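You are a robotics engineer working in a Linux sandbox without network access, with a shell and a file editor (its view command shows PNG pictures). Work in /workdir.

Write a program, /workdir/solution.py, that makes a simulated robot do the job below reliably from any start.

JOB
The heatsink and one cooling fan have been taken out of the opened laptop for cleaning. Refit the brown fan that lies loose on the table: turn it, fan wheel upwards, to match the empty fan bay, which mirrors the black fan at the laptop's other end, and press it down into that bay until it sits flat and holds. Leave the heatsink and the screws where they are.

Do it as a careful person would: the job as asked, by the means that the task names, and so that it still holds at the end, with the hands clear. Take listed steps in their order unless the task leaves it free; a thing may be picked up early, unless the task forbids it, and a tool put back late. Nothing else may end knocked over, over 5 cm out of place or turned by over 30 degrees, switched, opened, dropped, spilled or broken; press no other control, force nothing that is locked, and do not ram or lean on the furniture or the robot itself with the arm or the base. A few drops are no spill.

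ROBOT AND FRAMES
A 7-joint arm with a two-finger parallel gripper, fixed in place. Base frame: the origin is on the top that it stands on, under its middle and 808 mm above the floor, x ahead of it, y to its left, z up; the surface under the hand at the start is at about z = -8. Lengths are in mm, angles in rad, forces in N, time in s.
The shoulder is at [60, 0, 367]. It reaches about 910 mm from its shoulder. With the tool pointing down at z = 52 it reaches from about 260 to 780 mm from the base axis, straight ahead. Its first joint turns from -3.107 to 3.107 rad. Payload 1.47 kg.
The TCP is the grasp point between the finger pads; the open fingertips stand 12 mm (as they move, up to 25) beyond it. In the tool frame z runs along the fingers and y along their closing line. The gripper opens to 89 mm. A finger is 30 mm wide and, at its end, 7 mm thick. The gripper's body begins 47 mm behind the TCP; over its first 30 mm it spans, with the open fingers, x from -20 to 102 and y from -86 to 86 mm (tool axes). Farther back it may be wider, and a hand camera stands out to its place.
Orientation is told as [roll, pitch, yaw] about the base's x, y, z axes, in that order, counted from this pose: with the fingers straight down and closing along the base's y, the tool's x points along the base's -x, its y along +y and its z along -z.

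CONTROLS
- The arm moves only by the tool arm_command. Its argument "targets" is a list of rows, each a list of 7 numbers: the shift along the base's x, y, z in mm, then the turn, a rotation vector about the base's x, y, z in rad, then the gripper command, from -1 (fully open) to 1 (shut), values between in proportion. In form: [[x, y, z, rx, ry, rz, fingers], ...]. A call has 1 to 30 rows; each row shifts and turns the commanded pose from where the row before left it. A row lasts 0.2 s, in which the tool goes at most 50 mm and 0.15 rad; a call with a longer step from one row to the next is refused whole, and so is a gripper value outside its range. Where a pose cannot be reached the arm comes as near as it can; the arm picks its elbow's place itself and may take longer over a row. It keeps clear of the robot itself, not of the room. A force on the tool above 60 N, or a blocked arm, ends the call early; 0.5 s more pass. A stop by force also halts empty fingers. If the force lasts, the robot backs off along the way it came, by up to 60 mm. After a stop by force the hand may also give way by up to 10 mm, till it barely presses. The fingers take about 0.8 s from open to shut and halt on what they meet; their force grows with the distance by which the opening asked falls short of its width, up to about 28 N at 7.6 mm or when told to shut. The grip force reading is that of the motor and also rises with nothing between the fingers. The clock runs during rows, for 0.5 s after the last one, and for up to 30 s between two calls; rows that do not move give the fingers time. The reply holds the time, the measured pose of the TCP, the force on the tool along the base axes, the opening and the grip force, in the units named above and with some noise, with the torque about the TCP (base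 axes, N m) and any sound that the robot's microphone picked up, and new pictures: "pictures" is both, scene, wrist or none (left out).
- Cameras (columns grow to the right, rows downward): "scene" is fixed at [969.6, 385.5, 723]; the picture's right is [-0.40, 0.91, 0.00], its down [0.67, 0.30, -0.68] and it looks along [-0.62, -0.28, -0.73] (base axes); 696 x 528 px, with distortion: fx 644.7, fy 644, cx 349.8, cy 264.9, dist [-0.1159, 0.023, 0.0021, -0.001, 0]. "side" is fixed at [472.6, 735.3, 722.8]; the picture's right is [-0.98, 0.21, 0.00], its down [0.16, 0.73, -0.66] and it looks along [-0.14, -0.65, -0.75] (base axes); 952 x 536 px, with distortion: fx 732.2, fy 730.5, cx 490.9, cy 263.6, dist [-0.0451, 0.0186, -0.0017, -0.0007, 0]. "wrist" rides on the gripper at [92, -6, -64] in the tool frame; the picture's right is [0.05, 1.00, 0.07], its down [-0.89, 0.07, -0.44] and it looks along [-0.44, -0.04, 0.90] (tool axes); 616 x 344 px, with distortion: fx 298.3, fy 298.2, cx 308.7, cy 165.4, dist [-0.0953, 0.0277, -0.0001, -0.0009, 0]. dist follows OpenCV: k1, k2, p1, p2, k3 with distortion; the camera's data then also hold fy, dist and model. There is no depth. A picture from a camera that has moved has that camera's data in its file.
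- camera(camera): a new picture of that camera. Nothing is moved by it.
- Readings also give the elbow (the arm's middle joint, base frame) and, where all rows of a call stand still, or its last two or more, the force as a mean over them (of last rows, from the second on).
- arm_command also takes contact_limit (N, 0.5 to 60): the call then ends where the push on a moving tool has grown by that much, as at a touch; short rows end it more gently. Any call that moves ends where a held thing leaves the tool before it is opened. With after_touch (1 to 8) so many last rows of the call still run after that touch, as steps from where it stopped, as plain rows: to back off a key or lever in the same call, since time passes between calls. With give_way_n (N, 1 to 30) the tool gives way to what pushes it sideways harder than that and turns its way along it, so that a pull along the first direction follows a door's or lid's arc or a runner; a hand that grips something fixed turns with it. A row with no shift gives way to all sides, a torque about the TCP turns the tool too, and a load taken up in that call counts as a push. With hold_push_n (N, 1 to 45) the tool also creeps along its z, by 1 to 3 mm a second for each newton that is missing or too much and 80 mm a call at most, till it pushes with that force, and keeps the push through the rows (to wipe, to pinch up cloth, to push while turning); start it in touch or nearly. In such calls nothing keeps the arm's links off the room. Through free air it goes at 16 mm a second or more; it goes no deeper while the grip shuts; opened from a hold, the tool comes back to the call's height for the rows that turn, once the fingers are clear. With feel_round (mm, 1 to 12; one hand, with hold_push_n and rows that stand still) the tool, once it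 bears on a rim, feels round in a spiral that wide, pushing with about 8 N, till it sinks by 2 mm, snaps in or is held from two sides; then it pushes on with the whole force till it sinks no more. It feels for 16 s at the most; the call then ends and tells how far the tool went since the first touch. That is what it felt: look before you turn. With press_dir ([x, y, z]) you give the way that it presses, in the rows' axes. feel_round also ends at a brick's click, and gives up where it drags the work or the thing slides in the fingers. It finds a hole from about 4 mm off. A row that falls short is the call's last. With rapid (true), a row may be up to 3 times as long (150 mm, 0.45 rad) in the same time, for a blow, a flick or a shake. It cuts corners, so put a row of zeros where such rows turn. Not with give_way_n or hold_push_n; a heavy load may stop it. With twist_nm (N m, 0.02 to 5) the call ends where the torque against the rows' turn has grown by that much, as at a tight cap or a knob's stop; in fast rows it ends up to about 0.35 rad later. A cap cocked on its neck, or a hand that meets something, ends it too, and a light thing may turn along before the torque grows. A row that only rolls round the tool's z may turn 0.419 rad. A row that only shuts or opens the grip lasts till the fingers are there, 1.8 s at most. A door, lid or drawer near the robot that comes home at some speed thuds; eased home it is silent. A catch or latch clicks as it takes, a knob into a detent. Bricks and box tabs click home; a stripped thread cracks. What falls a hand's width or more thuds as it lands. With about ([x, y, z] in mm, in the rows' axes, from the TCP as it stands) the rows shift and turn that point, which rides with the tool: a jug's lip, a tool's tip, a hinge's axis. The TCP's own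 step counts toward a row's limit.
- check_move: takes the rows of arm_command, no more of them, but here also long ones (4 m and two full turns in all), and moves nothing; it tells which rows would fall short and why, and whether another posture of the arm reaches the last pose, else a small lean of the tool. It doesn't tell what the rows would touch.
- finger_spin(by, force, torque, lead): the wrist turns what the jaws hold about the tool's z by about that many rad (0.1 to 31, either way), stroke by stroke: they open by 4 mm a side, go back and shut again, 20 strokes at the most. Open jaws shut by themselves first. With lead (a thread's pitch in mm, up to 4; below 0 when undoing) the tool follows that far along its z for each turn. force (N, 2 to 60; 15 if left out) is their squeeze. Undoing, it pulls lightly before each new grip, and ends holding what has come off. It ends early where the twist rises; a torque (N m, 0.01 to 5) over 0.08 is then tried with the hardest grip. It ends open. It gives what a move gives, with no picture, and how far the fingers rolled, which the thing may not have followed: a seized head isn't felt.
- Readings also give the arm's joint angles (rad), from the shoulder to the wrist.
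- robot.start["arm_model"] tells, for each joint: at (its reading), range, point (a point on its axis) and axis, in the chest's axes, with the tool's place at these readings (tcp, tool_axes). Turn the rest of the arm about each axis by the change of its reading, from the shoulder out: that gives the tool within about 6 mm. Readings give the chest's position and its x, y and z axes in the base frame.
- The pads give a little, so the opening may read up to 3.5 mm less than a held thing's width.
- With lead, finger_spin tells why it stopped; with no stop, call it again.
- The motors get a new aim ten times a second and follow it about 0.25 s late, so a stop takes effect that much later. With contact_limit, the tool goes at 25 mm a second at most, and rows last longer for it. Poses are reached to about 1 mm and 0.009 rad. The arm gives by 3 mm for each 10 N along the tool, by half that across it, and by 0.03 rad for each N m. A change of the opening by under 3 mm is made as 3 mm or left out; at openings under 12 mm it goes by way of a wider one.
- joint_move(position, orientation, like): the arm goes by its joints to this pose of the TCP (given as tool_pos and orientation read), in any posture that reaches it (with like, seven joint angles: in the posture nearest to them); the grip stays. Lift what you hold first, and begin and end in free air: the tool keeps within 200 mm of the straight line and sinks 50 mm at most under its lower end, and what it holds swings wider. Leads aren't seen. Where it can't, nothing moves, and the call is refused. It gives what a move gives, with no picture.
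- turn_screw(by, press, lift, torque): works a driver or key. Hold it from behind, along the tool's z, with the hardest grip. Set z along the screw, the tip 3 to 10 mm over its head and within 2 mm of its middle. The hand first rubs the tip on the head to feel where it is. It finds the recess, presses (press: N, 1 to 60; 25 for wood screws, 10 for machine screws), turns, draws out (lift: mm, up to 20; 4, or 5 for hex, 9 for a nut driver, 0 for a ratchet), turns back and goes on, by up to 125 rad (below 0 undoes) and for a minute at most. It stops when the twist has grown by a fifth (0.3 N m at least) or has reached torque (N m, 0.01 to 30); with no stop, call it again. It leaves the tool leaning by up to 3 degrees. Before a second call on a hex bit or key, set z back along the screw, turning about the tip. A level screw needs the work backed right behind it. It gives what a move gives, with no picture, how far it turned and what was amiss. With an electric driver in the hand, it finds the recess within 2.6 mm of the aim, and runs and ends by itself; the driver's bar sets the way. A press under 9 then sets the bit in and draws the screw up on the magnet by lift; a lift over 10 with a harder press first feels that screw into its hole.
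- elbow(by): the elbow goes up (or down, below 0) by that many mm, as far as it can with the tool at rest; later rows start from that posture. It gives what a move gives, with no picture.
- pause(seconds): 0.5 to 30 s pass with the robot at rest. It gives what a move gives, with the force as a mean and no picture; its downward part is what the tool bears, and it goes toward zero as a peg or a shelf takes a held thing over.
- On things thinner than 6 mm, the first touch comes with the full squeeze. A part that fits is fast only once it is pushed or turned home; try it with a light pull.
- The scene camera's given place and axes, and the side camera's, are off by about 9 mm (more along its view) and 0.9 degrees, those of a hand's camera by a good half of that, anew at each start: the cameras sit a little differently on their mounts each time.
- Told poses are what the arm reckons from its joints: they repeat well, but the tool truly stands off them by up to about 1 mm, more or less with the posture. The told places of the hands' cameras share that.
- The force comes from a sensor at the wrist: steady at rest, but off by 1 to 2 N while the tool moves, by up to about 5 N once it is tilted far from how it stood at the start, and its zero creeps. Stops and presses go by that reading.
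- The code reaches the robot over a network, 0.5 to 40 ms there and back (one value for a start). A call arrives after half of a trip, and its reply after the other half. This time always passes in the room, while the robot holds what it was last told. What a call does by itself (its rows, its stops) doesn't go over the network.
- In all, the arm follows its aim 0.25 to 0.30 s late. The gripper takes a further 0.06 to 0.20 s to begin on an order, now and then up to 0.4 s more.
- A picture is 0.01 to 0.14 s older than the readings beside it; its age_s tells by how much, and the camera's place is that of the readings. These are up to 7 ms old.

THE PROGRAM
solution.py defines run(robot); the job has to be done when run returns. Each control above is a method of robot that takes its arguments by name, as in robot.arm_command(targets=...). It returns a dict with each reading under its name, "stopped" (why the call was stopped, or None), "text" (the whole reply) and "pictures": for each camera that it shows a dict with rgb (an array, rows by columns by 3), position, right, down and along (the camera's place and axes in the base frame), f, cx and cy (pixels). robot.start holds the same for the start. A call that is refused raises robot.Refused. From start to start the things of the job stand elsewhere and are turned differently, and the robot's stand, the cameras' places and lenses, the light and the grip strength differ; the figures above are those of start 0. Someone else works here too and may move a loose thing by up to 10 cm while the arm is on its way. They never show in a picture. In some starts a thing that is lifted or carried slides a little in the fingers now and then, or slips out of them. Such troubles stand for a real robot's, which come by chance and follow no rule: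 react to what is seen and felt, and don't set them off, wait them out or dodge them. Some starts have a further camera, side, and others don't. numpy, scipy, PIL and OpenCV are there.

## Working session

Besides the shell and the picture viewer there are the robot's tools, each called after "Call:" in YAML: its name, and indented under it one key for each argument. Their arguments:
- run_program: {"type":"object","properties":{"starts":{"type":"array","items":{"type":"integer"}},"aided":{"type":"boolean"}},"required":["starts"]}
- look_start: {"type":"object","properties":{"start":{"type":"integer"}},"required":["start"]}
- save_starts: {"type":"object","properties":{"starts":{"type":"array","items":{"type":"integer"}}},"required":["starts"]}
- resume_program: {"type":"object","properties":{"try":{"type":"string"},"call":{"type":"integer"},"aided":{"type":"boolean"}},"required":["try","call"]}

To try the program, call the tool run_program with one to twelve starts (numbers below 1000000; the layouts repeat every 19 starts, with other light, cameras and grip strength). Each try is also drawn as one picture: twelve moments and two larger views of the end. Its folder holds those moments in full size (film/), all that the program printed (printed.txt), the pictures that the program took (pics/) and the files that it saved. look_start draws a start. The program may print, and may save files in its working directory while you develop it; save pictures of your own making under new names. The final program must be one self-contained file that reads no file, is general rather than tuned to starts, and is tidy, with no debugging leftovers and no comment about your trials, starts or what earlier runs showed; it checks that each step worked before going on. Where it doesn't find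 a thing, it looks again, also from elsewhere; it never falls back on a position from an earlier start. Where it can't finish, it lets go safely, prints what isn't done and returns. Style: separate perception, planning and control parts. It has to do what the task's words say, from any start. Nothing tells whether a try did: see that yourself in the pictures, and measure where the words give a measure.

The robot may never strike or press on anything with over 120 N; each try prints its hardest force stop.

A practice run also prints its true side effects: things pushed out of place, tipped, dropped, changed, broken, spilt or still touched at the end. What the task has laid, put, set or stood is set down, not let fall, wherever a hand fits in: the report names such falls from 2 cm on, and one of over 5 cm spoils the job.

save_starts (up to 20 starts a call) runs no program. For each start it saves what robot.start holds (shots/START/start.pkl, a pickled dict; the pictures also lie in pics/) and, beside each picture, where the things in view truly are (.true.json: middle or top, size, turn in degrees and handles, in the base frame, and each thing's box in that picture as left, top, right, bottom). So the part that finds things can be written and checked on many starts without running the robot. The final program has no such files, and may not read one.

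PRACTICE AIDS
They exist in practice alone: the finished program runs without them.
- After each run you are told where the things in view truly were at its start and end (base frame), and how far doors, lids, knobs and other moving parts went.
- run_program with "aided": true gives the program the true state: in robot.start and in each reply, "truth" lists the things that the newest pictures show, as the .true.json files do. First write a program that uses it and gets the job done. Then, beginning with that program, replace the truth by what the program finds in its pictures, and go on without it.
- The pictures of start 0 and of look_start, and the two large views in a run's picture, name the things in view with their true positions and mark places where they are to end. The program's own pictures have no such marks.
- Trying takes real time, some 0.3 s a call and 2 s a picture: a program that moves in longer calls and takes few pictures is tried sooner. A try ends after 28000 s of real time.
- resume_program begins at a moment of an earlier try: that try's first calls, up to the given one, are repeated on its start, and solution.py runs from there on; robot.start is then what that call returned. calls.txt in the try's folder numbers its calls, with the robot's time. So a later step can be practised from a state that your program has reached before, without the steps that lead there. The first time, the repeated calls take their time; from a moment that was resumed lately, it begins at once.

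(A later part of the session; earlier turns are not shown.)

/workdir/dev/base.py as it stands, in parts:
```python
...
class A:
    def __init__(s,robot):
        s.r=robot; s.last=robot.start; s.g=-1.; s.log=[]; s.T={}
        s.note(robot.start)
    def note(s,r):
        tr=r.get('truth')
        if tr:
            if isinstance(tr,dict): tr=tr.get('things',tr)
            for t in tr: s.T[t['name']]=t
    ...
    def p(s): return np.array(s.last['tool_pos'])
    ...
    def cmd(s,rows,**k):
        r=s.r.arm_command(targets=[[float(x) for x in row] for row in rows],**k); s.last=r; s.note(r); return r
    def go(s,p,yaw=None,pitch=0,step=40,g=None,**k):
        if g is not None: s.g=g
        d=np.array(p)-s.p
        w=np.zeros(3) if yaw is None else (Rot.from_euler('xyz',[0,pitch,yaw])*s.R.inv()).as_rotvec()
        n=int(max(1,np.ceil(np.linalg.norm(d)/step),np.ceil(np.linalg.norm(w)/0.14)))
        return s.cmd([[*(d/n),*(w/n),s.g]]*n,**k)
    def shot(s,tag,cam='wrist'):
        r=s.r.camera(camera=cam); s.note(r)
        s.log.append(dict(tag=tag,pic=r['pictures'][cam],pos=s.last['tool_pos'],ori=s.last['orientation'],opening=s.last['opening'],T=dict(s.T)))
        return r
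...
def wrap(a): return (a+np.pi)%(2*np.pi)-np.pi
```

View /workdir/pics/a.png

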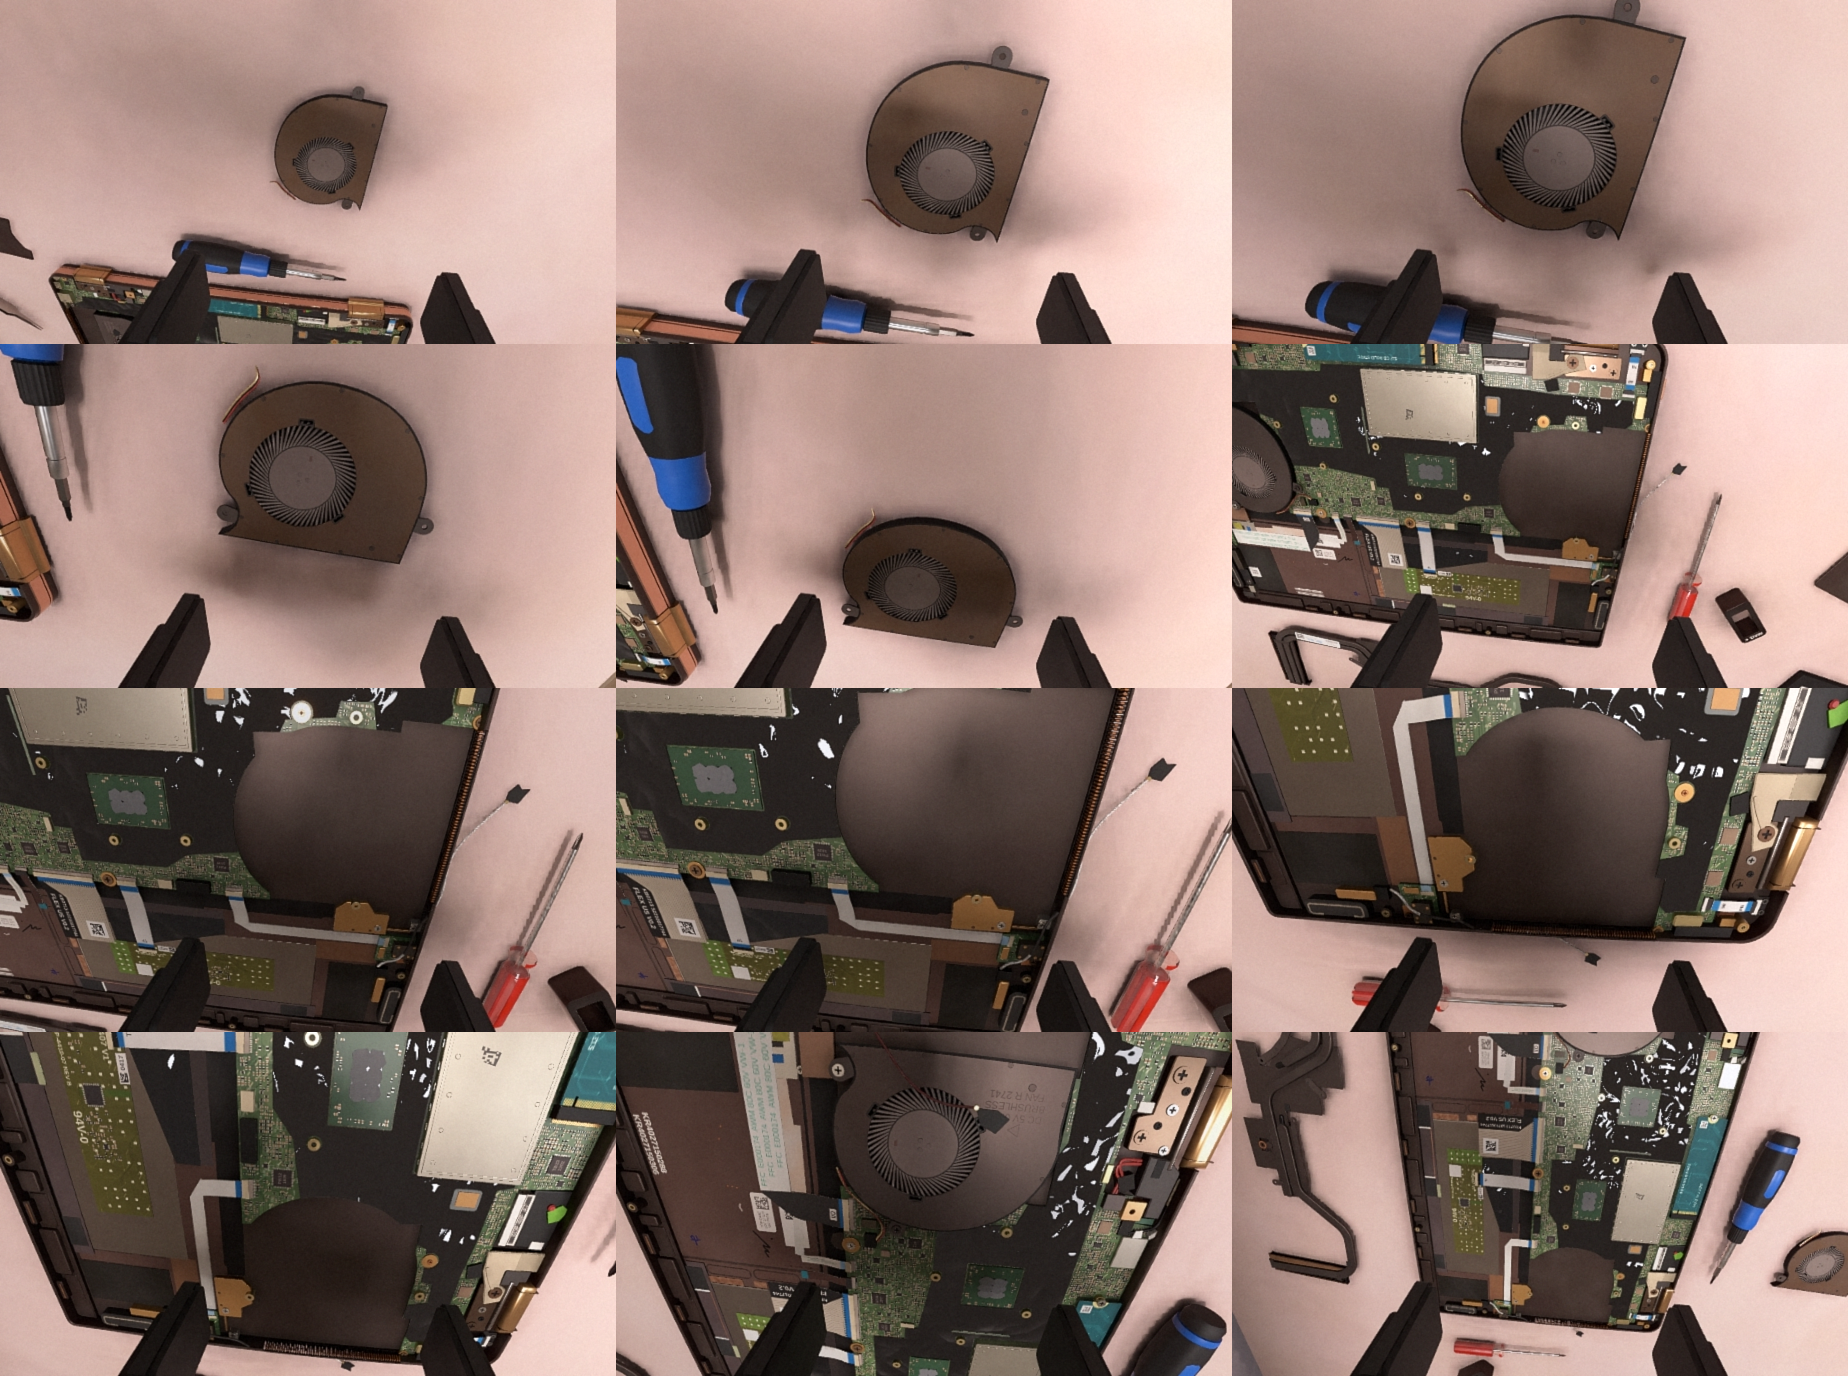

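```bash
cd /workdir && cat > dev/u.py <<'E'
import numpy as np, cv2, pickle, glob, json
from scipy.spatial.transform import Rotation as Rot
def rz(a): return Rot.from_euler('z',a).as_matrix()
def project(pic,P):
    Rc=np.array([pic['right'],pic['down'],pic['along']]); q=(P-np.array(pic['position']))@Rc.T
    x=q[...,0]/q[...,2]; y=q[...,1]/q[...,2]
    k1,k2,p1,p2,k3=pic['dist']; r2=x*x+y*y; d=1+k1*r2+k2*r2**2+k3*r2**3
    xd=x*d+2*p1*x*y+p2*(r2+2*x*x); yd=y*d+p1*(r2+2*y*y)+2*p2*x*y
    return np.stack([pic['f']*xd+pic['cx'],pic['fy']*yd+pic['cy']],-1)
def ortho(pic,c,yaw,z,xr,yr,res):
    xs=np.arange(xr[0],xr[1],res); ys=np.arange(yr[1],yr[0],-res)
    X,Y=np.meshgrid(xs,ys); P=np.stack([X,Y,0*X],-1)@rz(yaw).T+[c[0],c[1],z]
    uv=project(pic,P).astype(np.float32)
    return cv2.remap(pic['rgb'],uv[...,0],uv[...,1],cv2.INTER_CUBIC)
def grid(im,xr,yr,res,step=10):
    im=np.ascontiguousarray(im)
    for x in range(int(np.ceil(xr[0]/step))*step,int(xr[1]),step):
        u=int(round((x-xr[0])/res)); cv2.putText(im,str(x),(u-10,12),0,0.35,(0,255,255),1)
        for y in range(int(np.ceil(yr[0]/step))*step,int(yr[1]),step):
            v=int(round((yr[1]-y)/res)); cv2.circle(im,(u,v),1,(0,255,255),-1)
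    for y in range(int(np.ceil(yr[0]/step))*step,int(yr[1]),step):
        v=int(round((yr[1]-y)/res)); cv2.putText(im,str(y),(0,v+4),0,0.35,(0,255,255),1)
    return im
def gam(im,g=0.6): return (255*(im/255.)**g).astype(np.uint8)
def save(n,im): cv2.imwrite('/workdir/pics/'+n+'.png',im[...,::-1] if im.ndim==3 else im)
def truth(s):
    T={}
    for f in glob.glob(f'/workdir/shots/{s}/pics/*.true.json'):
        for t in json.load(open(f))['things']: T[t['name']]=t
    return T
E
cd dev; python3 -c "
from u import *
L=pickle.load(open('../runs/002_start0/log.pkl','rb'))
xr,yr,res=(-190,-60),(-90,50),0.15
b=grid(gam(ortho(L[8]['pic'],[564,119],np.radians(-126),2,xr,yr,res)),xr,yr,res)
xr,yr=(-50,50),(-70,70)
f=grid(gam(ortho(L[3]['pic'],[392,349],np.radians(-132),-2,xr,yr,res)),xr,yr,res)
save('a',np.hstack([b,f]))
"
```

```text
(no output)
```

View /workdir/pics/a.png

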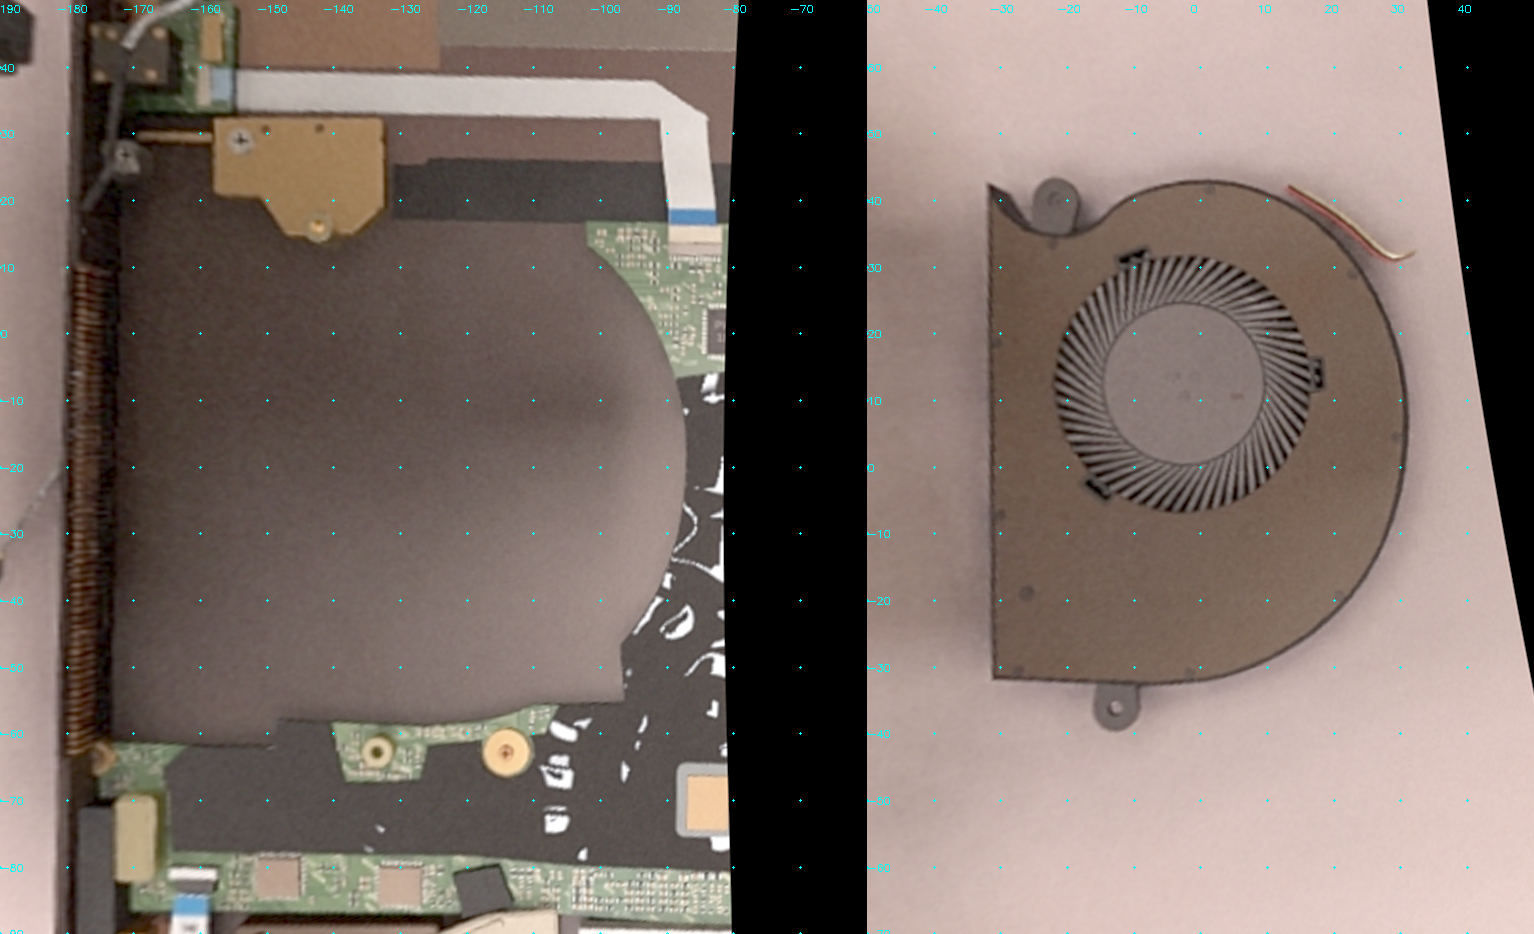

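View /workdir/runs/002_start0/film.png

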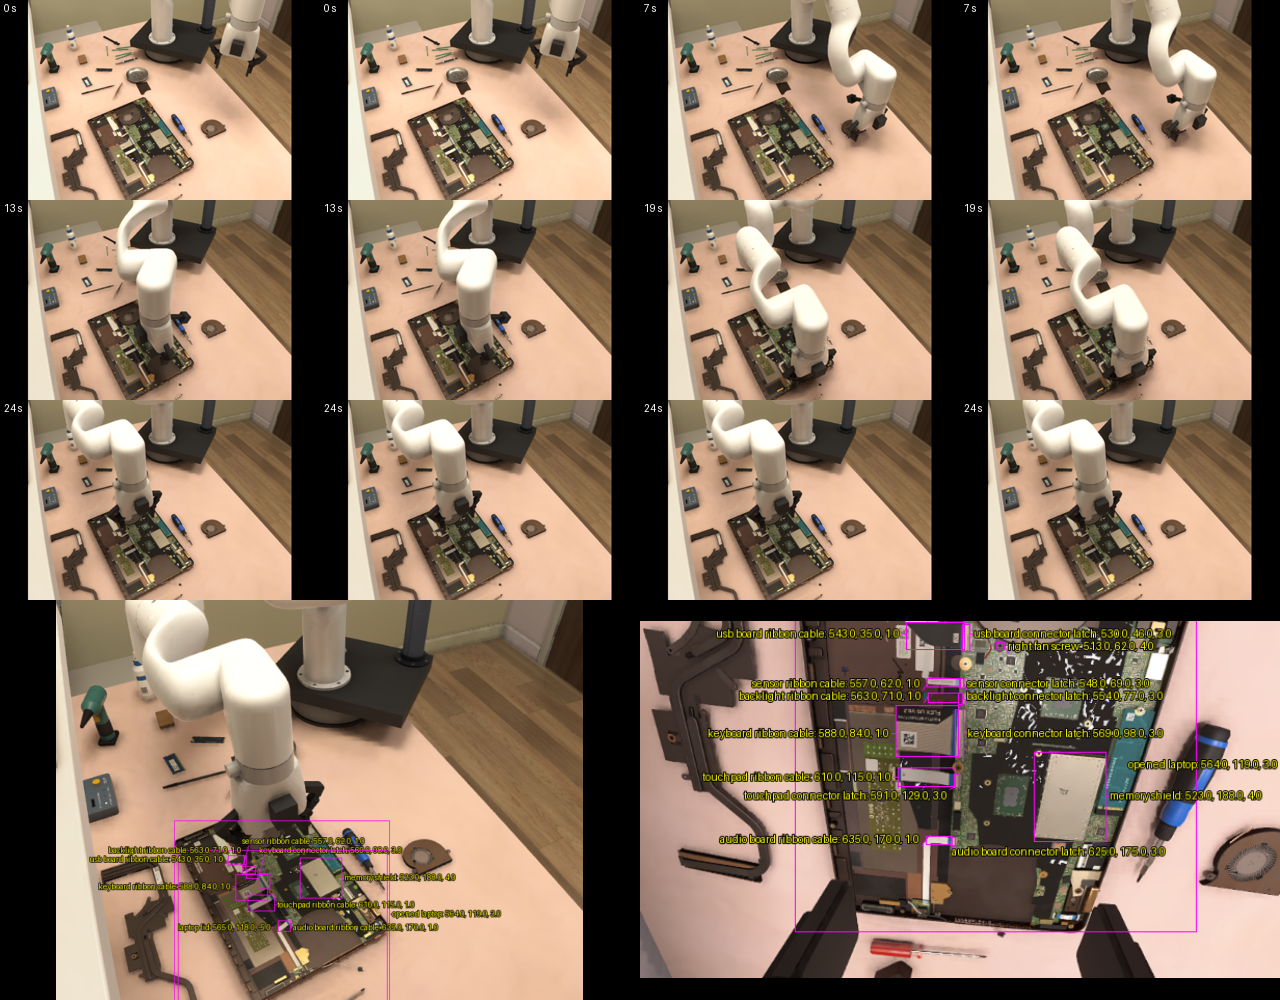

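```bash
cd /workdir && cat >> dev/base.py <<'E'
def show(tag,r):
    skip=('joint angles','elbow','chest','joints allow')
    print(tag,' | '.join(l for l in r['text'].split('\n') if not l.startswith(skip)))
def G(w): return 1-2*w/89.
E
cat dev/base.py > solution.py; cat >> solution.py <<'E'
def run(robot):
    a=A(robot)
    L=a.T['opened laptop']; F=a.T['brown cooling fan']
    Lc=np.array(L['centre']); Ly=np.radians(L['yaw']); Fc=np.array(F['centre']); Fy=np.radians(F['yaw'])
    y0=wrap(Fy+np.pi/2)
    free=Fc+rz(Fy)@[0,-90,0]
    t=free+[0,0,35]; print(t,y0)
    show('go',a.go(t,y0))
    for i in range(2): show('pause',robot.pause(seconds=0.5))
    for i in range(2): show('zero',a.cmd([[0]*6+[a.g]]*2))
    for i in range(4): show('x.3',a.cmd([[0.3]+[0]*5+[a.g]]))
    for i in range(4): show('-x.3',a.cmd([[-0.3]+[0]*5+[a.g]]))
    for w in (89,78,66,40,20,0):
        a.g=G(w); a.cmd([[0]*6+[a.g]])
        show(f'touch{w}',a.cmd([[0,0,-1.5,0,0,0,a.g]]*25,contact_limit=3))
        show('pause',robot.pause(seconds=0.5))
        a.shot(f'touch{w}')
        show('up',a.cmd([[0,0,12,0,0,0,a.g]]))
    a.save()
E
```

```text
(no output)
```

Call:
run_program:
  starts: [0]
  aided: true

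```text
start 0: the program ran to its end; ended at 46 s after 43 calls; force stops 0; side effects: none; picture: runs/003_start0/film.png
truly, at the start (base frame, mm): opened laptop middle [564.0, 119.0, 3.0], turned -126.0 degrees; brown cooling fan middle [392.0, 349.0, -5.0], turned -132.0 degrees; left fan wheel middle [402.0, 343.0, -5.0], turned to 0.0 degrees (shut 0.0, open 360.0); blue precision screwdriver middle [453.0, 247.0, 2.0], turned -42.0 degrees; teal ssd middle [474.0, 181.0, 4.0], turned -126.0 degrees; memory shield middle [523.0, 188.0, 4.0], turned -126.0 degrees; laptop power button middle [594.0, 321.0, 4.0], slid to -0.0 (shut 0.0, open 1.0); white antenna lead middle [659.0, 293.0, -4.0], turned to 0.0 degrees (shut 0.0, open 150.0); laptop lid middle [565.0, 118.0, -5.0], turned to -0.0 degrees (shut 0.0, open 135.0); black cooling fan middle [481.0, 47.0, 3.0], turned -126.0 degrees; keyboard connector latch middle [569.0, 98.0, 3.0], turned to -0.0 degrees (shut 0.0, open 90.0); audio board ribbon cable middle [635.0, 170.0, 1.0], turned to -0.0 degrees (shut 0.0, open 50.0); right fan wheel middle [483.0, 37.0, 3.0], turned to -0.0 degrees (shut 0.0, open 360.0); plastic pry card middle [301.0, 15.0, -8.0], turned -141.0 degrees; red antenna lead middle [467.0, 16.0, 7.0], turned to -0.0 degrees (shut 0.0, open 150.0); touchpad ribbon cable middle [610.0, 115.0, 1.0], turned to -0.0 degrees (shut 0.0, open 50.0)
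truly, at the end (base frame, mm): opened laptop middle [564.0, 119.0, 3.0], turned -126.0 degrees; brown cooling fan middle [392.0, 349.0, -5.0], turned -132.0 degrees; left fan wheel middle [402.0, 343.0, -5.0], turned to 0.0 degrees (shut 0.0, open 360.0); blue precision screwdriver middle [453.0, 247.0, 2.0], turned -42.0 degrees; teal ssd middle [474.0, 181.0, 4.0], turned -126.0 degrees; laptop power button middle [594.0, 321.0, 4.0], slid to -0.0 (shut 0.0, open 1.0); memory shield middle [523.0, 188.0, 4.0], turned -126.0 degrees; white antenna lead middle [659.0, 293.0, -4.0], turned to 0.0 degrees (shut 0.0, open 150.0); laptop lid middle [565.0, 118.0, -5.0], turned to -0.0 degrees (shut 0.0, open 135.0); audio board ribbon cable middle [635.0, 170.0, 1.0], turned to -0.0 degrees (shut 0.0, open 50.0); keyboard connector latch middle [569.0, 98.0, 3.0], turned to -0.0 degrees (shut 0.0, open 90.0); black cooling fan middle [481.0, 47.0, 3.0], turned -126.0 degrees; plastic pry card middle [301.0, 15.0, -8.0], turned -141.0 degrees; right fan wheel middle [483.0, 37.0, 3.0], turned to -0.0 degrees (shut 0.0, open 360.0); touchpad ribbon cable middle [610.0, 115.0, 1.0], turned to -0.0 degrees (shut 0.0, open 50.0); backlight ribbon cable middle [563.0, 71.0, 1.0], turned to -0.0 degrees (shut 0.0, open 50.0)
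truly, parts that move: left fan wheel turns from 0 (shut) to 360 (open) degrees: 0 at the start, 0 to 0 on the way, 0 at the end; laptop power button slides from 0 (shut) to 1 (open) mm: -0 at the start, -0 to -0 on the way, -0 at the end; white antenna lead turns from 0 (shut) to 150 (open) degrees: 0 at the start, 0 to 0 on the way, 0 at the end; laptop lid turns from 0 (shut) to 135 (open) degrees: -0 at the start, -0 to -0 on the way, -0 at the end; keyboard connector latch turns from 0 (shut) to 90 (open) degrees: -0 at the start, -0 to -0 on the way, -0 at the end; audio board ribbon cable turns from 0 (shut) to 50 (open) degrees: -0 at the start, -0 to -0 on the way, -0 at the end; right fan wheel turns from 0 (shut) to 360 (open) degrees: -0 at the start, -0 to -0 on the way, -0 at the end; red antenna lead turns from 0 (shut) to 150 (open) degrees: -0 at the start, -0 to -0 on the way, -0 at the end
] | ft_force: [0.0, 0.2, 0.4] | mean force: [0.05, 0.2, 0.43] | moment: [0.01, -0.03, 0.01] | opening: 66.1 | gripper_force: 0.2
up clock: 29.6 | tool_pos: [324.9, 409.0, 23.3] | orientation: [-0.002, 0.0, -0.733] | ft_force: [0.0, 0.0, 0.0] | moment: [-0.01, 0.0, 0.0] | opening: 66.1 | gripper_force: 0.1
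touch40 clock: 32.8 | tool_pos: [325.3, 410.0, 15.7] | orientation: [-0.002, 0.0, -0.733] | ft_force: [0.1, 0.0, 0.7] | moment: [-0.01, 0.0, 0.01] | opening: 40.0 | gripper_force: 0.1 | stopped in row 8: the force on the tool changed by as much as was asked; the commanded pose now lies on the row's line, as far along as the tool got
pause clock: 33.9 | tool_pos: [325.3, 409.9, 15.7] | orientation: [-0.002, 0.0, -0.733] | ft_force: [0.2, 0.1, 0.4] | mean force: [0.19, 0.09, 0.51] | moment: [0.01, 0.01, 0.01] | opening: 40.0 | gripper_force: 0.4
up clock: 34.7 | tool_pos: [325.1, 409.1, 27.3] | orientation: [-0.002, 0.002, -0.733] | ft_force: [-0.1, 0.0, 0.1] | moment: [0.0, -0.01, 0.0] | opening: 40.0 | gripper_force: 0.1
touch20 clock: 38.3 | tool_pos: [325.0, 409.9, 16.8] | orientation: [-0.002, 0.0, -0.733] | ft_force: [0.0, 0.1, 0.1] | moment: [-0.02, 0.0, 0.01] | opening: 20.0 | gripper_force: 0.1 | stopped in row 10: the force on the tool changed by as much as was asked; the commanded pose now lies on the row's line, as far along as the tool got
pause clock: 39.3 | tool_pos: [325.0, 409.9, 16.8] | orientation: [-0.002, 0.0, -0.733] | ft_force: [0.1, 0.0, 0.3] | mean force: [-0.02, -0.05, 0.44] | moment: [0.0, 0.0, 0.0] | opening: 20.0 | gripper_force: 0.1
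up clock: 40.1 | tool_pos: [324.7, 409.2, 28.8] | orientation: [-0.002, 0.002, -0.733] | ft_force: [0.0, -0.1, -0.1] | moment: [0.0, 0.0, 0.0] | opening: 20.0 | gripper_force: 0.1
touch0 clock: 44.0 | tool_pos: [325.2, 409.6, 15.9] | orientation: [-0.002, 0.0, -0.733] | ft_force: [0.1, 0.1, 0.0] | moment: [-0.01, 0.01, 0.0] | opening: 0.0 | gripper_force: 22.9 | stopped in row 11: the force on the tool changed by as much as was asked; the commanded pose now lies on the row's line, as far along as the tool got
pause clock: 45.0 | tool_pos: [325.2, 409.6, 15.9] | orientation: [-0.002, 0.002, -0.733] | ft_force: [0.0, 0.1, 0.2] | mean force: [0.04, 0.1, 0.24] | moment: [-0.01, -0.01, 0.01] | opening: 0.0 | gripper_force: 22.4
up clock: 45.9 | tool_pos: [324.8, 409.0, 27.6] | orientation: [-0.002, 0.002, -0.733] | ft_force: [0.2, 0.0, 0.0] | moment: [0.0, 0.03, 0.0] | opening: 0.0 | gripper_force: 23.7
```

```bash
cd /workdir && cat $(ls -d runs/* | tail -1)/printed.txt
```

```text
[325.11696571 409.22175457  30.        ] -0.7330382858376185
go clock: 1.9 | tool_pos: [325.0, 409.5, 29.7] | orientation: [-0.005, 0.0, -0.735] | ft_force: [0.1, 0.1, 0.0] | moment: [-0.01, 0.01, 0.0] | opening: 88.7 | gripper_force: 0.1
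pause clock: 3.0 | tool_pos: [325.0, 409.4, 30.1] | orientation: [-0.005, 0.0, -0.733] | ft_force: [0.1, 0.0, 0.1] | mean force: [0.01, 0.07, 0.0] | moment: [0.0, 0.01, 0.0] | opening: 88.7 | gripper_force: 0.0
pause clock: 4.0 | tool_pos: [325.0, 409.4, 30.0] | orientation: [-0.005, 0.0, -0.733] | ft_force: [-0.1, 0.0, 0.0] | mean force: [0.01, 0.08, 0.04] | moment: [-0.01, -0.01, 0.0] | opening: 88.7 | gripper_force: 0.0
zero clock: 5.0 | tool_pos: [325.0, 409.4, 30.0] | orientation: [-0.005, 0.0, -0.733] | ft_force: [-0.1, 0.0, 0.0] | mean force: [-0.01, 0.06, 0.04] | moment: [0.0, -0.01, 0.0] | opening: 88.7 | gripper_force: 0.0
zero clock: 5.9 | tool_pos: [325.0, 409.4, 30.0] | orientation: [-0.005, 0.0, -0.733] | ft_force: [-0.1, 0.0, 0.1] | mean force: [0.0, 0.06, 0.07] | moment: [0.0, -0.01, 0.0] | opening: 88.7 | gripper_force: 0.1
x.3 clock: 6.7 | tool_pos: [325.0, 409.4, 30.0] | orientation: [-0.005, 0.0, -0.733] | ft_force: [0.0, 0.1, 0.0] | moment: [-0.01, -0.01, 0.0] | opening: 88.7 | gripper_force: 0.0
x.3 clock: 7.5 | tool_pos: [326.2, 409.7, 29.8] | orientation: [-0.005, 0.0, -0.733] | ft_force: [0.0, 0.1, 0.0] | moment: [-0.02, 0.01, 0.0] | opening: 88.7 | gripper_force: 0.0
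x.3 clock: 8.3 | tool_pos: [326.1, 409.7, 29.8] | orientation: [-0.005, 0.0, -0.733] | ft_force: [0.2, 0.2, 0.1] | moment: [-0.02, 0.03, 0.0] | opening: 88.7 | gripper_force: 0.0
x.3 clock: 9.0 | tool_pos: [326.1, 409.7, 29.8] | orientation: [-0.005, 0.0, -0.733] | ft_force: [0.0, 0.1, 0.1] | moment: [-0.02, 0.01, 0.0] | opening: 88.7 | gripper_force: 0.1
-x.3 clock: 9.8 | tool_pos: [326.1, 409.7, 29.8] | orientation: [-0.005, 0.0, -0.733] | ft_force: [0.0, 0.1, 0.0] | moment: [-0.02, -0.01, 0.0] | opening: 88.7 | gripper_force: 0.0
-x.3 clock: 10.6 | tool_pos: [326.2, 409.7, 29.8] | orientation: [-0.005, 0.0, -0.733] | ft_force: [0.0, 0.1, 0.0] | moment: [-0.02, 0.0, 0.0] | opening: 88.7 | gripper_force: 0.1
-x.3 clock: 11.3 | tool_pos: [326.1, 409.7, 29.8] | orientation: [-0.005, 0.0, -0.733] | ft_force: [0.0, 0.1, 0.1] | moment: [-0.02, 0.0, 0.0] | opening: 88.7 | gripper_force: 0.0
-x.3 clock: 12.1 | tool_pos: [325.2, 409.3, 29.8] | orientation: [-0.005, 0.0, -0.733] | ft_force: [0.1, 0.1, 0.0] | moment: [-0.01, 0.01, 0.0] | opening: 88.7 | gripper_force: 0.1
touch89 clock: 17.5 | tool_pos: [325.5, 410.1, 3.8] | orientation: [-0.002, 0.0, -0.733] | ft_force: [-0.2, -0.4, 1.3] | moment: [0.0, -0.01, -0.01] | opening: 88.7 | gripper_force: 0.1 | stopped in row 21: the force on the tool changed by as much as was asked; the commanded pose now lies on the row's line, as far along as the tool got
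pause clock: 18.6 | tool_pos: [325.5, 410.1, 3.8] | orientation: [-0.002, 0.0, -0.733] | ft_force: [0.0, 0.0, 0.7] | mean force: [-0.04, 0.0, 0.72] | moment: [-0.01, 0.0, 0.01] | opening: 88.7 | gripper_force: 0.1
up clock: 19.4 | tool_pos: [325.0, 409.4, 15.3] | orientation: [-0.002, 0.0, -0.733] | ft_force: [0.2, 0.0, 0.0] | moment: [0.0, 0.03, 0.0] | opening: 88.7 | gripper_force: 0.0
touch78 clock: 22.4 | tool_pos: [325.7, 410.2, 7.9] | orientation: [-0.002, 0.0, -0.733] | ft_force: [-0.2, -0.3, 0.9] | moment: [0.01, -0.03, 0.0] | opening: 77.9 | gripper_force: 0.0 | stopped in row 8: the force on the tool changed by as much as was asked; the commanded pose now lies on the row's line, as far along as the tool got
pause clock: 23.4 | tool_pos: [325.7, 410.2, 7.9] | orientation: [-0.002, 0.0, -0.733] | ft_force: [0.0, 0.0, 0.6] | mean force: [0.05, -0.03, 0.57] | moment: [0.01, -0.02, 0.01] | opening: 77.9 | gripper_force: 0.1
up clock: 24.2 | tool_pos: [325.0, 409.4, 19.6] | orientation: [-0.002, 0.0, -0.733] | ft_force: [0.0, 0.0, -0.1] | moment: [0.0, 0.0, 0.0] | opening: 77.9 | gripper_force: 0.1
touch66 clock: 27.7 | tool_pos: [325.6, 409.9, 11.3] | orientation: [-0.002, 0.0, -0.733] | ft_force: [0.0, 0.0, 0.5] | moment: [0.0, -0.02, 0.01] | opening: 66.1 | gripper_force: 0.0 | stopped in row 9: the force on the tool changed by as much as was asked; the commanded pose now lies on the row's line, as far along as the tool got
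pause clock: 28.7 | tool_pos: [325.6, 409.8, 11.3] | orientation: [-0.002, 0.0, -0.733] | ft_force: [0.0, 0.2, 0.4] | mean force: [0.05, 0.2, 0.43] | moment: [0.01, -0.03, 0.01] | opening: 66.1 | gripper_force: 0.2
up clock: 29.6 | tool_pos: [324.9, 409.0, 23.3] | orientation: [-0.002, 0.0, -0.733] | ft_force: [0.0, 0.0, 0.0] | moment: [-0.01, 0.0, 0.0] | opening: 66.1 | gripper_force: 0.1
touch40 clock: 32.8 | tool_pos: [325.3, 410.0, 15.7] | orientation: [-0.002, 0.0, -0.733] | ft_force: [0.1, 0.0, 0.7] | moment: [-0.01, 0.0, 0.01] | opening: 40.0 | gripper_force: 0.1 | stopped in row 8: the force on the tool changed by as much as was asked; the commanded pose now lies on the row's line, as far along as the tool got
pause clock: 33.9 | tool_pos: [325.3, 409.9, 15.7] | orientation: [-0.002, 0.0, -0.733] | ft_force: [0.2, 0.1, 0.4] | mean force: [0.19, 0.09, 0.51] | moment: [0.01, 0.01, 0.01] | opening: 40.0 | gripper_force: 0.4
up clock: 34.7 | tool_pos: [325.1, 409.1, 27.3] | orientation: [-0.002, 0.002, -0.733] | ft_force: [-0.1, 0.0, 0.1] | moment: [0.0, -0.01, 0.0] | opening: 40.0 | gripper_force: 0.1
touch20 clock: 38.3 | tool_pos: [325.0, 409.9, 16.8] | orientation: [-0.002, 0.0, -0.733] | ft_force: [0.0, 0.1, 0.1] | moment: [-0.02, 0.0, 0.01] | opening: 20.0 | gripper_force: 0.1 | stopped in row 10: the force on the tool changed by as much as was asked; the commanded pose now lies on the row's line, as far along as the tool got
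pause clock: 39.3 | tool_pos: [325.0, 409.9, 16.8] | orientation: [-0.002, 0.0, -0.733] | ft_force: [0.1, 0.0, 0.3] | mean force: [-0.02, -0.05, 0.44] | moment: [0.0, 0.0, 0.0] | opening: 20.0 | gripper_force: 0.1
up clock: 40.1 | tool_pos: [324.7, 409.2, 28.8] | orientation: [-0.002, 0.002, -0.733] | ft_force: [0.0, -0.1, -0.1] | moment: [0.0, 0.0, 0.0] | opening: 20.0 | gripper_force: 0.1
touch0 clock: 44.0 | tool_pos: [325.2, 409.6, 15.9] | orientation: [-0.002, 0.0, -0.733] | ft_force: [0.1, 0.1, 0.0] | moment: [-0.01, 0.01, 0.0] | opening: 0.0 | gripper_force: 22.9 | stopped in row 11: the force on the tool changed by as much as was asked; the commanded pose now lies on the row's line, as far along as the tool got
pause clock: 45.0 | tool_pos: [325.2, 409.6, 15.9] | orientation: [-0.002, 0.002, -0.733] | ft_force: [0.0, 0.1, 0.2] | mean force: [0.04, 0.1, 0.24] | moment: [-0.01, -0.01, 0.01] | opening: 0.0 | gripper_force: 22.4
up clock: 45.9 | tool_pos: [324.8, 409.0, 27.6] | orientation: [-0.002, 0.002, -0.733] | ft_force: [0.2, 0.0, 0.0] | moment: [0.0, 0.03, 0.0] | opening: 0.0 | gripper_force: 23.7
```

```bash
cd /workdir && python3 - <<'E'
s=open('dev/base.py').read()
s=s.replace("""        s.note(robot.start)
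""","""        s.note(robot.start); s.cp=s.p; s.cR=s.R
""")
s=s.replace("""s.last=r; s.note(r); return r
    def go""","""s.last=r; s.note(r)
        if r['stopped'] or 'hold_push_n' in k: s.cp=np.array([s.cp[0],s.cp[1],s.p[2]])
        else:
            for row in rows: s.cp=s.cp+row[:3]; s.cR=Rot.from_rotvec(row[3:6])*s.cR
        return r
    def go""")
s=s.replace("d=np.array(p)-s.p","d=np.array(p)-s.cp").replace("*s.R.inv()","*s.cR.inv()")
s+='''
def rel(a):
    L=a.T['opened laptop']; F=a.T['brown cooling fan']; W=a.T['left fan wheel']
    R=rz(np.radians(L['yaw'])).T
    print('   REL',(R@(np.array(F['centre'])-L['centre'])).round(1),F['yaw']-L['yaw'],'tilt',F['tilt'],F['foot_top_z'],'wheel',(R@(np.array(W['pivot'])-L['centre'])).round(1),L['centre'],L['yaw'],L['tilt'])
'''
open('dev/base.py','w').write(s)
E
cat dev/base.py > solution.py; cat >> solution.py <<'E'
def run(robot):
    a=A(robot)
    L=a.T['opened laptop']; F=a.T['brown cooling fan']
    Lc=np.array(L['centre']); Ly=np.radians(L['yaw']); Fc=np.array(F['centre']); Fy=np.radians(F['yaw'])
    y0=wrap(Fy+np.pi/2); y1=wrap(Ly+np.pi/2)
    gp=Fc+rz(Fy)@[-0.5,6,0]
    bp=Lc+rz(Ly)@[-122,-25.3+6,0]
    for off,h,dy in (([50,0],60,0),([50,45],45,0),([50,-45],45,0),([10,0],40,0),([80,0],50,0),([55,0],50,0.6),([55,0],50,-0.8)):
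        a.go(bp+rz(y1+dy)@[*off,h],y1+dy); robot.pause(seconds=0.5); a.shot('bay')
    a.go(a.cp+[0,0,40])
    for off,h,dy in (([50,0],70,0),([50,45],45,0),([50,-45],45,0),([80,0],50,0),([10,0],40,0)):
        a.go(gp+rz(y0+dy)@[*off,h],y0+dy); robot.pause(seconds=0.5); a.shot('fan')
    a.go([*gp[:2],35],y0,g=G(80))
    show('down',a.go([*gp[:2],-8.2+19.7+1.5],step=8)); a.shot('pre')
    a.g=1; show('shut',a.cmd([[0]*6+[1]])); a.shot('shut'); rel(a)
    show('lift',a.go([*gp[:2],60],step=10)); a.shot('lift'); rel(a)
    show('over',a.go([*bp[:2],60],y1,step=25)); a.shot('over'); rel(a)
    show('over',a.go([*bp[:2],32],y1,step=10)); a.shot('over2'); rel(a)
    show('touch',a.cmd([[0,0,-1,0,0,0,a.g]]*20,contact_limit=4)); a.shot('touch'); rel(a)
    a.shot('touch','side')
    a.save()
E
```

```text
(no output)
```

Call:
run_program:
  starts: [0]
  aided: true

```text
start 0: the program ran to its end; ended at 47 s after 51 calls; force stops 0; side effects: laptop is still touched; picture: runs/004_start0/film.png
truly, at the start (base frame, mm): opened laptop middle [564.0, 119.0, 3.0], turned -126.0 degrees; brown cooling fan middle [392.0, 349.0, -5.0], turned -132.0 degrees; left fan wheel middle [402.0, 343.0, -5.0], turned to 0.0 degrees (shut 0.0, open 360.0); blue precision screwdriver middle [453.0, 247.0, 2.0], turned -42.0 degrees; teal ssd middle [474.0, 181.0, 4.0], turned -126.0 degrees; memory shield middle [523.0, 188.0, 4.0], turned -126.0 degrees; laptop power button middle [594.0, 321.0, 4.0], slid to -0.0 (shut 0.0, open 1.0); white antenna lead middle [659.0, 293.0, -4.0], turned to 0.0 degrees (shut 0.0, open 150.0); laptop lid middle [565.0, 118.0, -5.0], turned to -0.0 degrees (shut 0.0, open 135.0); black cooling fan middle [481.0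, 47.0, 3.0], turned -126.0 degrees; keyboard connector latch middle [569.0, 98.0, 3.0], turned to -0.0 degrees (shut 0.0, open 90.0); audio board ribbon cable middle [635.0, 170.0, 1.0], turned to -0.0 degrees (shut 0.0, open 50.0); right fan wheel middle [483.0, 37.0, 3.0], turned to -0.0 degrees (shut 0.0, open 360.0); plastic pry card middle [301.0, 15.0, -8.0], turned -141.0 degrees; red antenna lead middle [467.0, 16.0, 7.0], turned to -0.0 degrees (shut 0.0, open 150.0); touchpad ribbon cable middle [610.0, 115.0, 1.0], turned to -0.0 degrees (shut 0.0, open 50.0)
truly, at the end (base frame, mm): opened laptop middle [564.0, 119.0, 3.0], turned -126.0 degrees; red screwdriver middle [736.0, 293.0, -1.0], turned 55.0 degrees; audio board ribbon cable middle [635.0, 170.0, 1.0], turned to -0.0 degrees (shut 0.0, open 50.0); touchpad ribbon cable middle [610.0, 115.0, 1.0], turned to 0.0 degrees (shut 0.0, open 50.0); bit magnetiser middle [805.0, 312.0, 1.0], turned -84.0 degrees; white antenna lead middle [659.0, 293.0, -4.0], turned to 0.0 degrees (shut 0.0, open 150.0); keyboard ribbon cable middle [588.0, 84.0, 1.0], turned to -0.0 degrees (shut 0.0, open 50.0); heatsink middle [746.0, -30.0, -5.0], turned -132.0 degrees; keyboard connector latch middle [569.0, 98.0, 3.0], turned to -0.0 degrees (shut 0.0, open 90.0); laptop lid middle [565.0, 118.0, -5.0], turned to -0.0 degrees (shut 0.0, open 135.0); backlight ribbon cable middle [563.0, 71.0, 1.0], turned to -0.0 degrees (shut 0.0, open 50.0); left fan wheel middle [565.0, 247.0, 8.0], turned to -0.9 degrees (shut 0.0, open 360.0); sensor ribbon cable middle [557.0, 62.0, 1.0], turned to -0.0 degrees (shut 0.0, open 50.0); brown cooling fan middle [554.0, 253.0, 9.0], turned -130.0 degrees; laptop power button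 middle [594.0, 321.0, 4.0], slid to -0.0 (shut 0.0, open 1.0); memory shield middle [523.0, 188.0, 4.0], turned -126.0 degrees
truly, parts that move: left fan wheel turns from 0 (shut) to 360 (open) degrees: 0 at the start, -0.9 to 0.1 on the way, -0.9 at the end; laptop power button slides from 0 (shut) to 1 (open) mm: -0 at the start, -0 to -0 on the way, -0 at the end; white antenna lead turns from 0 (shut) to 150 (open) degrees: 0 at the start, 0 to 0 on the way, 0 at the end; laptop lid turns from 0 (shut) to 135 (open) degrees: -0 at the start, -0 to -0 on the way, -0 at the end; keyboard connector latch turns from 0 (shut) to 90 (open) degrees: -0 at the start, -0 to -0 on the way, -0 at the end; audio board ribbon cable turns from 0 (shut) to 50 (open) degrees: -0 at the start, -0 to -0 on the way, -0 at the end; right fan wheel turns from 0 (shut) to 360 (open) degrees: -0 at the start, -0 to -0 on the way, -0 at the end; red antenna lead turns from 0 (shut) to 150 (open) degrees: -0 at the start, -0 to -0 on the way, -0 at the end
down clock: 33.3 | tool_pos: [396.9, 345.2, 13.0] | orientation: [0.0, 0.002, -0.735] | ft_force: [0.1, 0.1, 0.3] | moment: [0.0, 0.01, 0.01] | opening: 79.9 | gripper_force: 0.0
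shut clock: 35.0 | tool_pos: [396.9, 345.3, 13.1] | orientation: [0.002, 0.002, -0.735] | ft_force: [0.1, 0.2, 0.3] | mean force: [0.03, 0.05, 0.46] | moment: [-0.02, -0.01, 0.01] | opening: 69.1 | gripper_force: 27.6
   REL [ -85.8 -274.9   -8. ] -6.0 tilt 0 [-8.0, -2.0] wheel [ -87.4 -262.5   -9. ] [564.0, 119.0, 3.0] -126.0 0
lift clock: 36.8 | tool_pos: [396.8, 345.5, 60.0] | orientation: [0.002, 0.0, -0.735] | ft_force: [0.0, -0.1, -0.4] | moment: [0.02, -0.01, 0.0] | opening: 69.1 | gripper_force: 27.3
   REL [ -85.8 -274.9   39. ] -6.0 tilt 0 [39.0, 45.0] wheel [ -87.4 -262.5   38. ] [564.0, 119.0, 3.0] -126.0 0
over clock: 39.7 | tool_pos: [595.0, 242.2, 60.6] | orientation: [0.0, 0.002, -0.637] | ft_force: [0.4, 0.2, 0.3] | moment: [-0.02, 0.04, 0.0] | opening: 0.0 | gripper_force: 1.8 | stopped in row 10: the held thing left the tool; the commanded pose is now the measured one
   REL [-102.5  -86.9    6. ] -4.0 tilt 5 [2.0, 17.0] wheel [-104.1  -74.4    5. ] [564.0, 119.0, 3.0] -126.0 0
over clock: 44.4 | tool_pos: [762.3, 154.0, 38.4] | orientation: [0.0, 0.003, -0.557] | ft_force: [0.1, 0.2, -0.1] | moment: [-0.03, 0.02, 0.0] | opening: 0.0 | gripper_force: 23.1 | out of reach, approached as far as the arm can: row 20 (row 20: the arm is stretched; short by 4.0 mm and 0.0 rad)
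   REL [-102.5  -86.9    6. ] -4.0 tilt 5 [2.0, 17.0] wheel [-104.1  -74.4    5. ] [564.0, 119.0, 3.0] -126.0 0
touch clock: 47.0 | tool_pos: [762.0, 153.9, 32.4] | orientation: [0.0, 0.001, -0.557] | ft_force: [-0.1, -0.3, 0.8] | moment: [0.0, 0.01, 0.01] | opening: 0.0 | gripper_force: 22.7 | stopped in row 10: the force on the tool changed by as much as was asked; the commanded pose now lies on the row's line, as far along as the tool got
   REL [-102.5  -86.9    6. ] -4.0 tilt 5 [2.0, 17.0] wheel [-104.1  -74.4    5. ] [564.0, 119.0, 3.0] -126.0 0
```

```bash
cd /workdir && cat > dev/last.py <<'E'
import sys; sys.path.insert(0,'/workdir/dev')
from u import *
d=sorted(glob.glob('/workdir/runs/*'))[-1]
L=pickle.load(open(d+'/log.pkl','rb'))
n=int(sys.argv[1]); cols=int(sys.argv[2]) if len(sys.argv)>2 else 3
ims=[cv2.putText(cv2.resize(gam(l['pic']['rgb'],0.75),(616,344)),l['tag'],(5,20),0,0.6,(0,255,0),2) for l in L[-n:]]
while len(ims)%cols: ims.append(ims[0]*0)
save('a',np.vstack([np.hstack(ims[i:i+cols]) for i in range(0,len(ims),cols)]))
E
python3 dev/last.py 6; tail -5 $(ls -d runs/* | tail -1)/calls.txt | cut -c1-200
```

```text
47 44.4 s arm_command
48 44.4 s camera
49 47.0 s arm_command
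50 47.0 s camera
51 47.0 s camera
```

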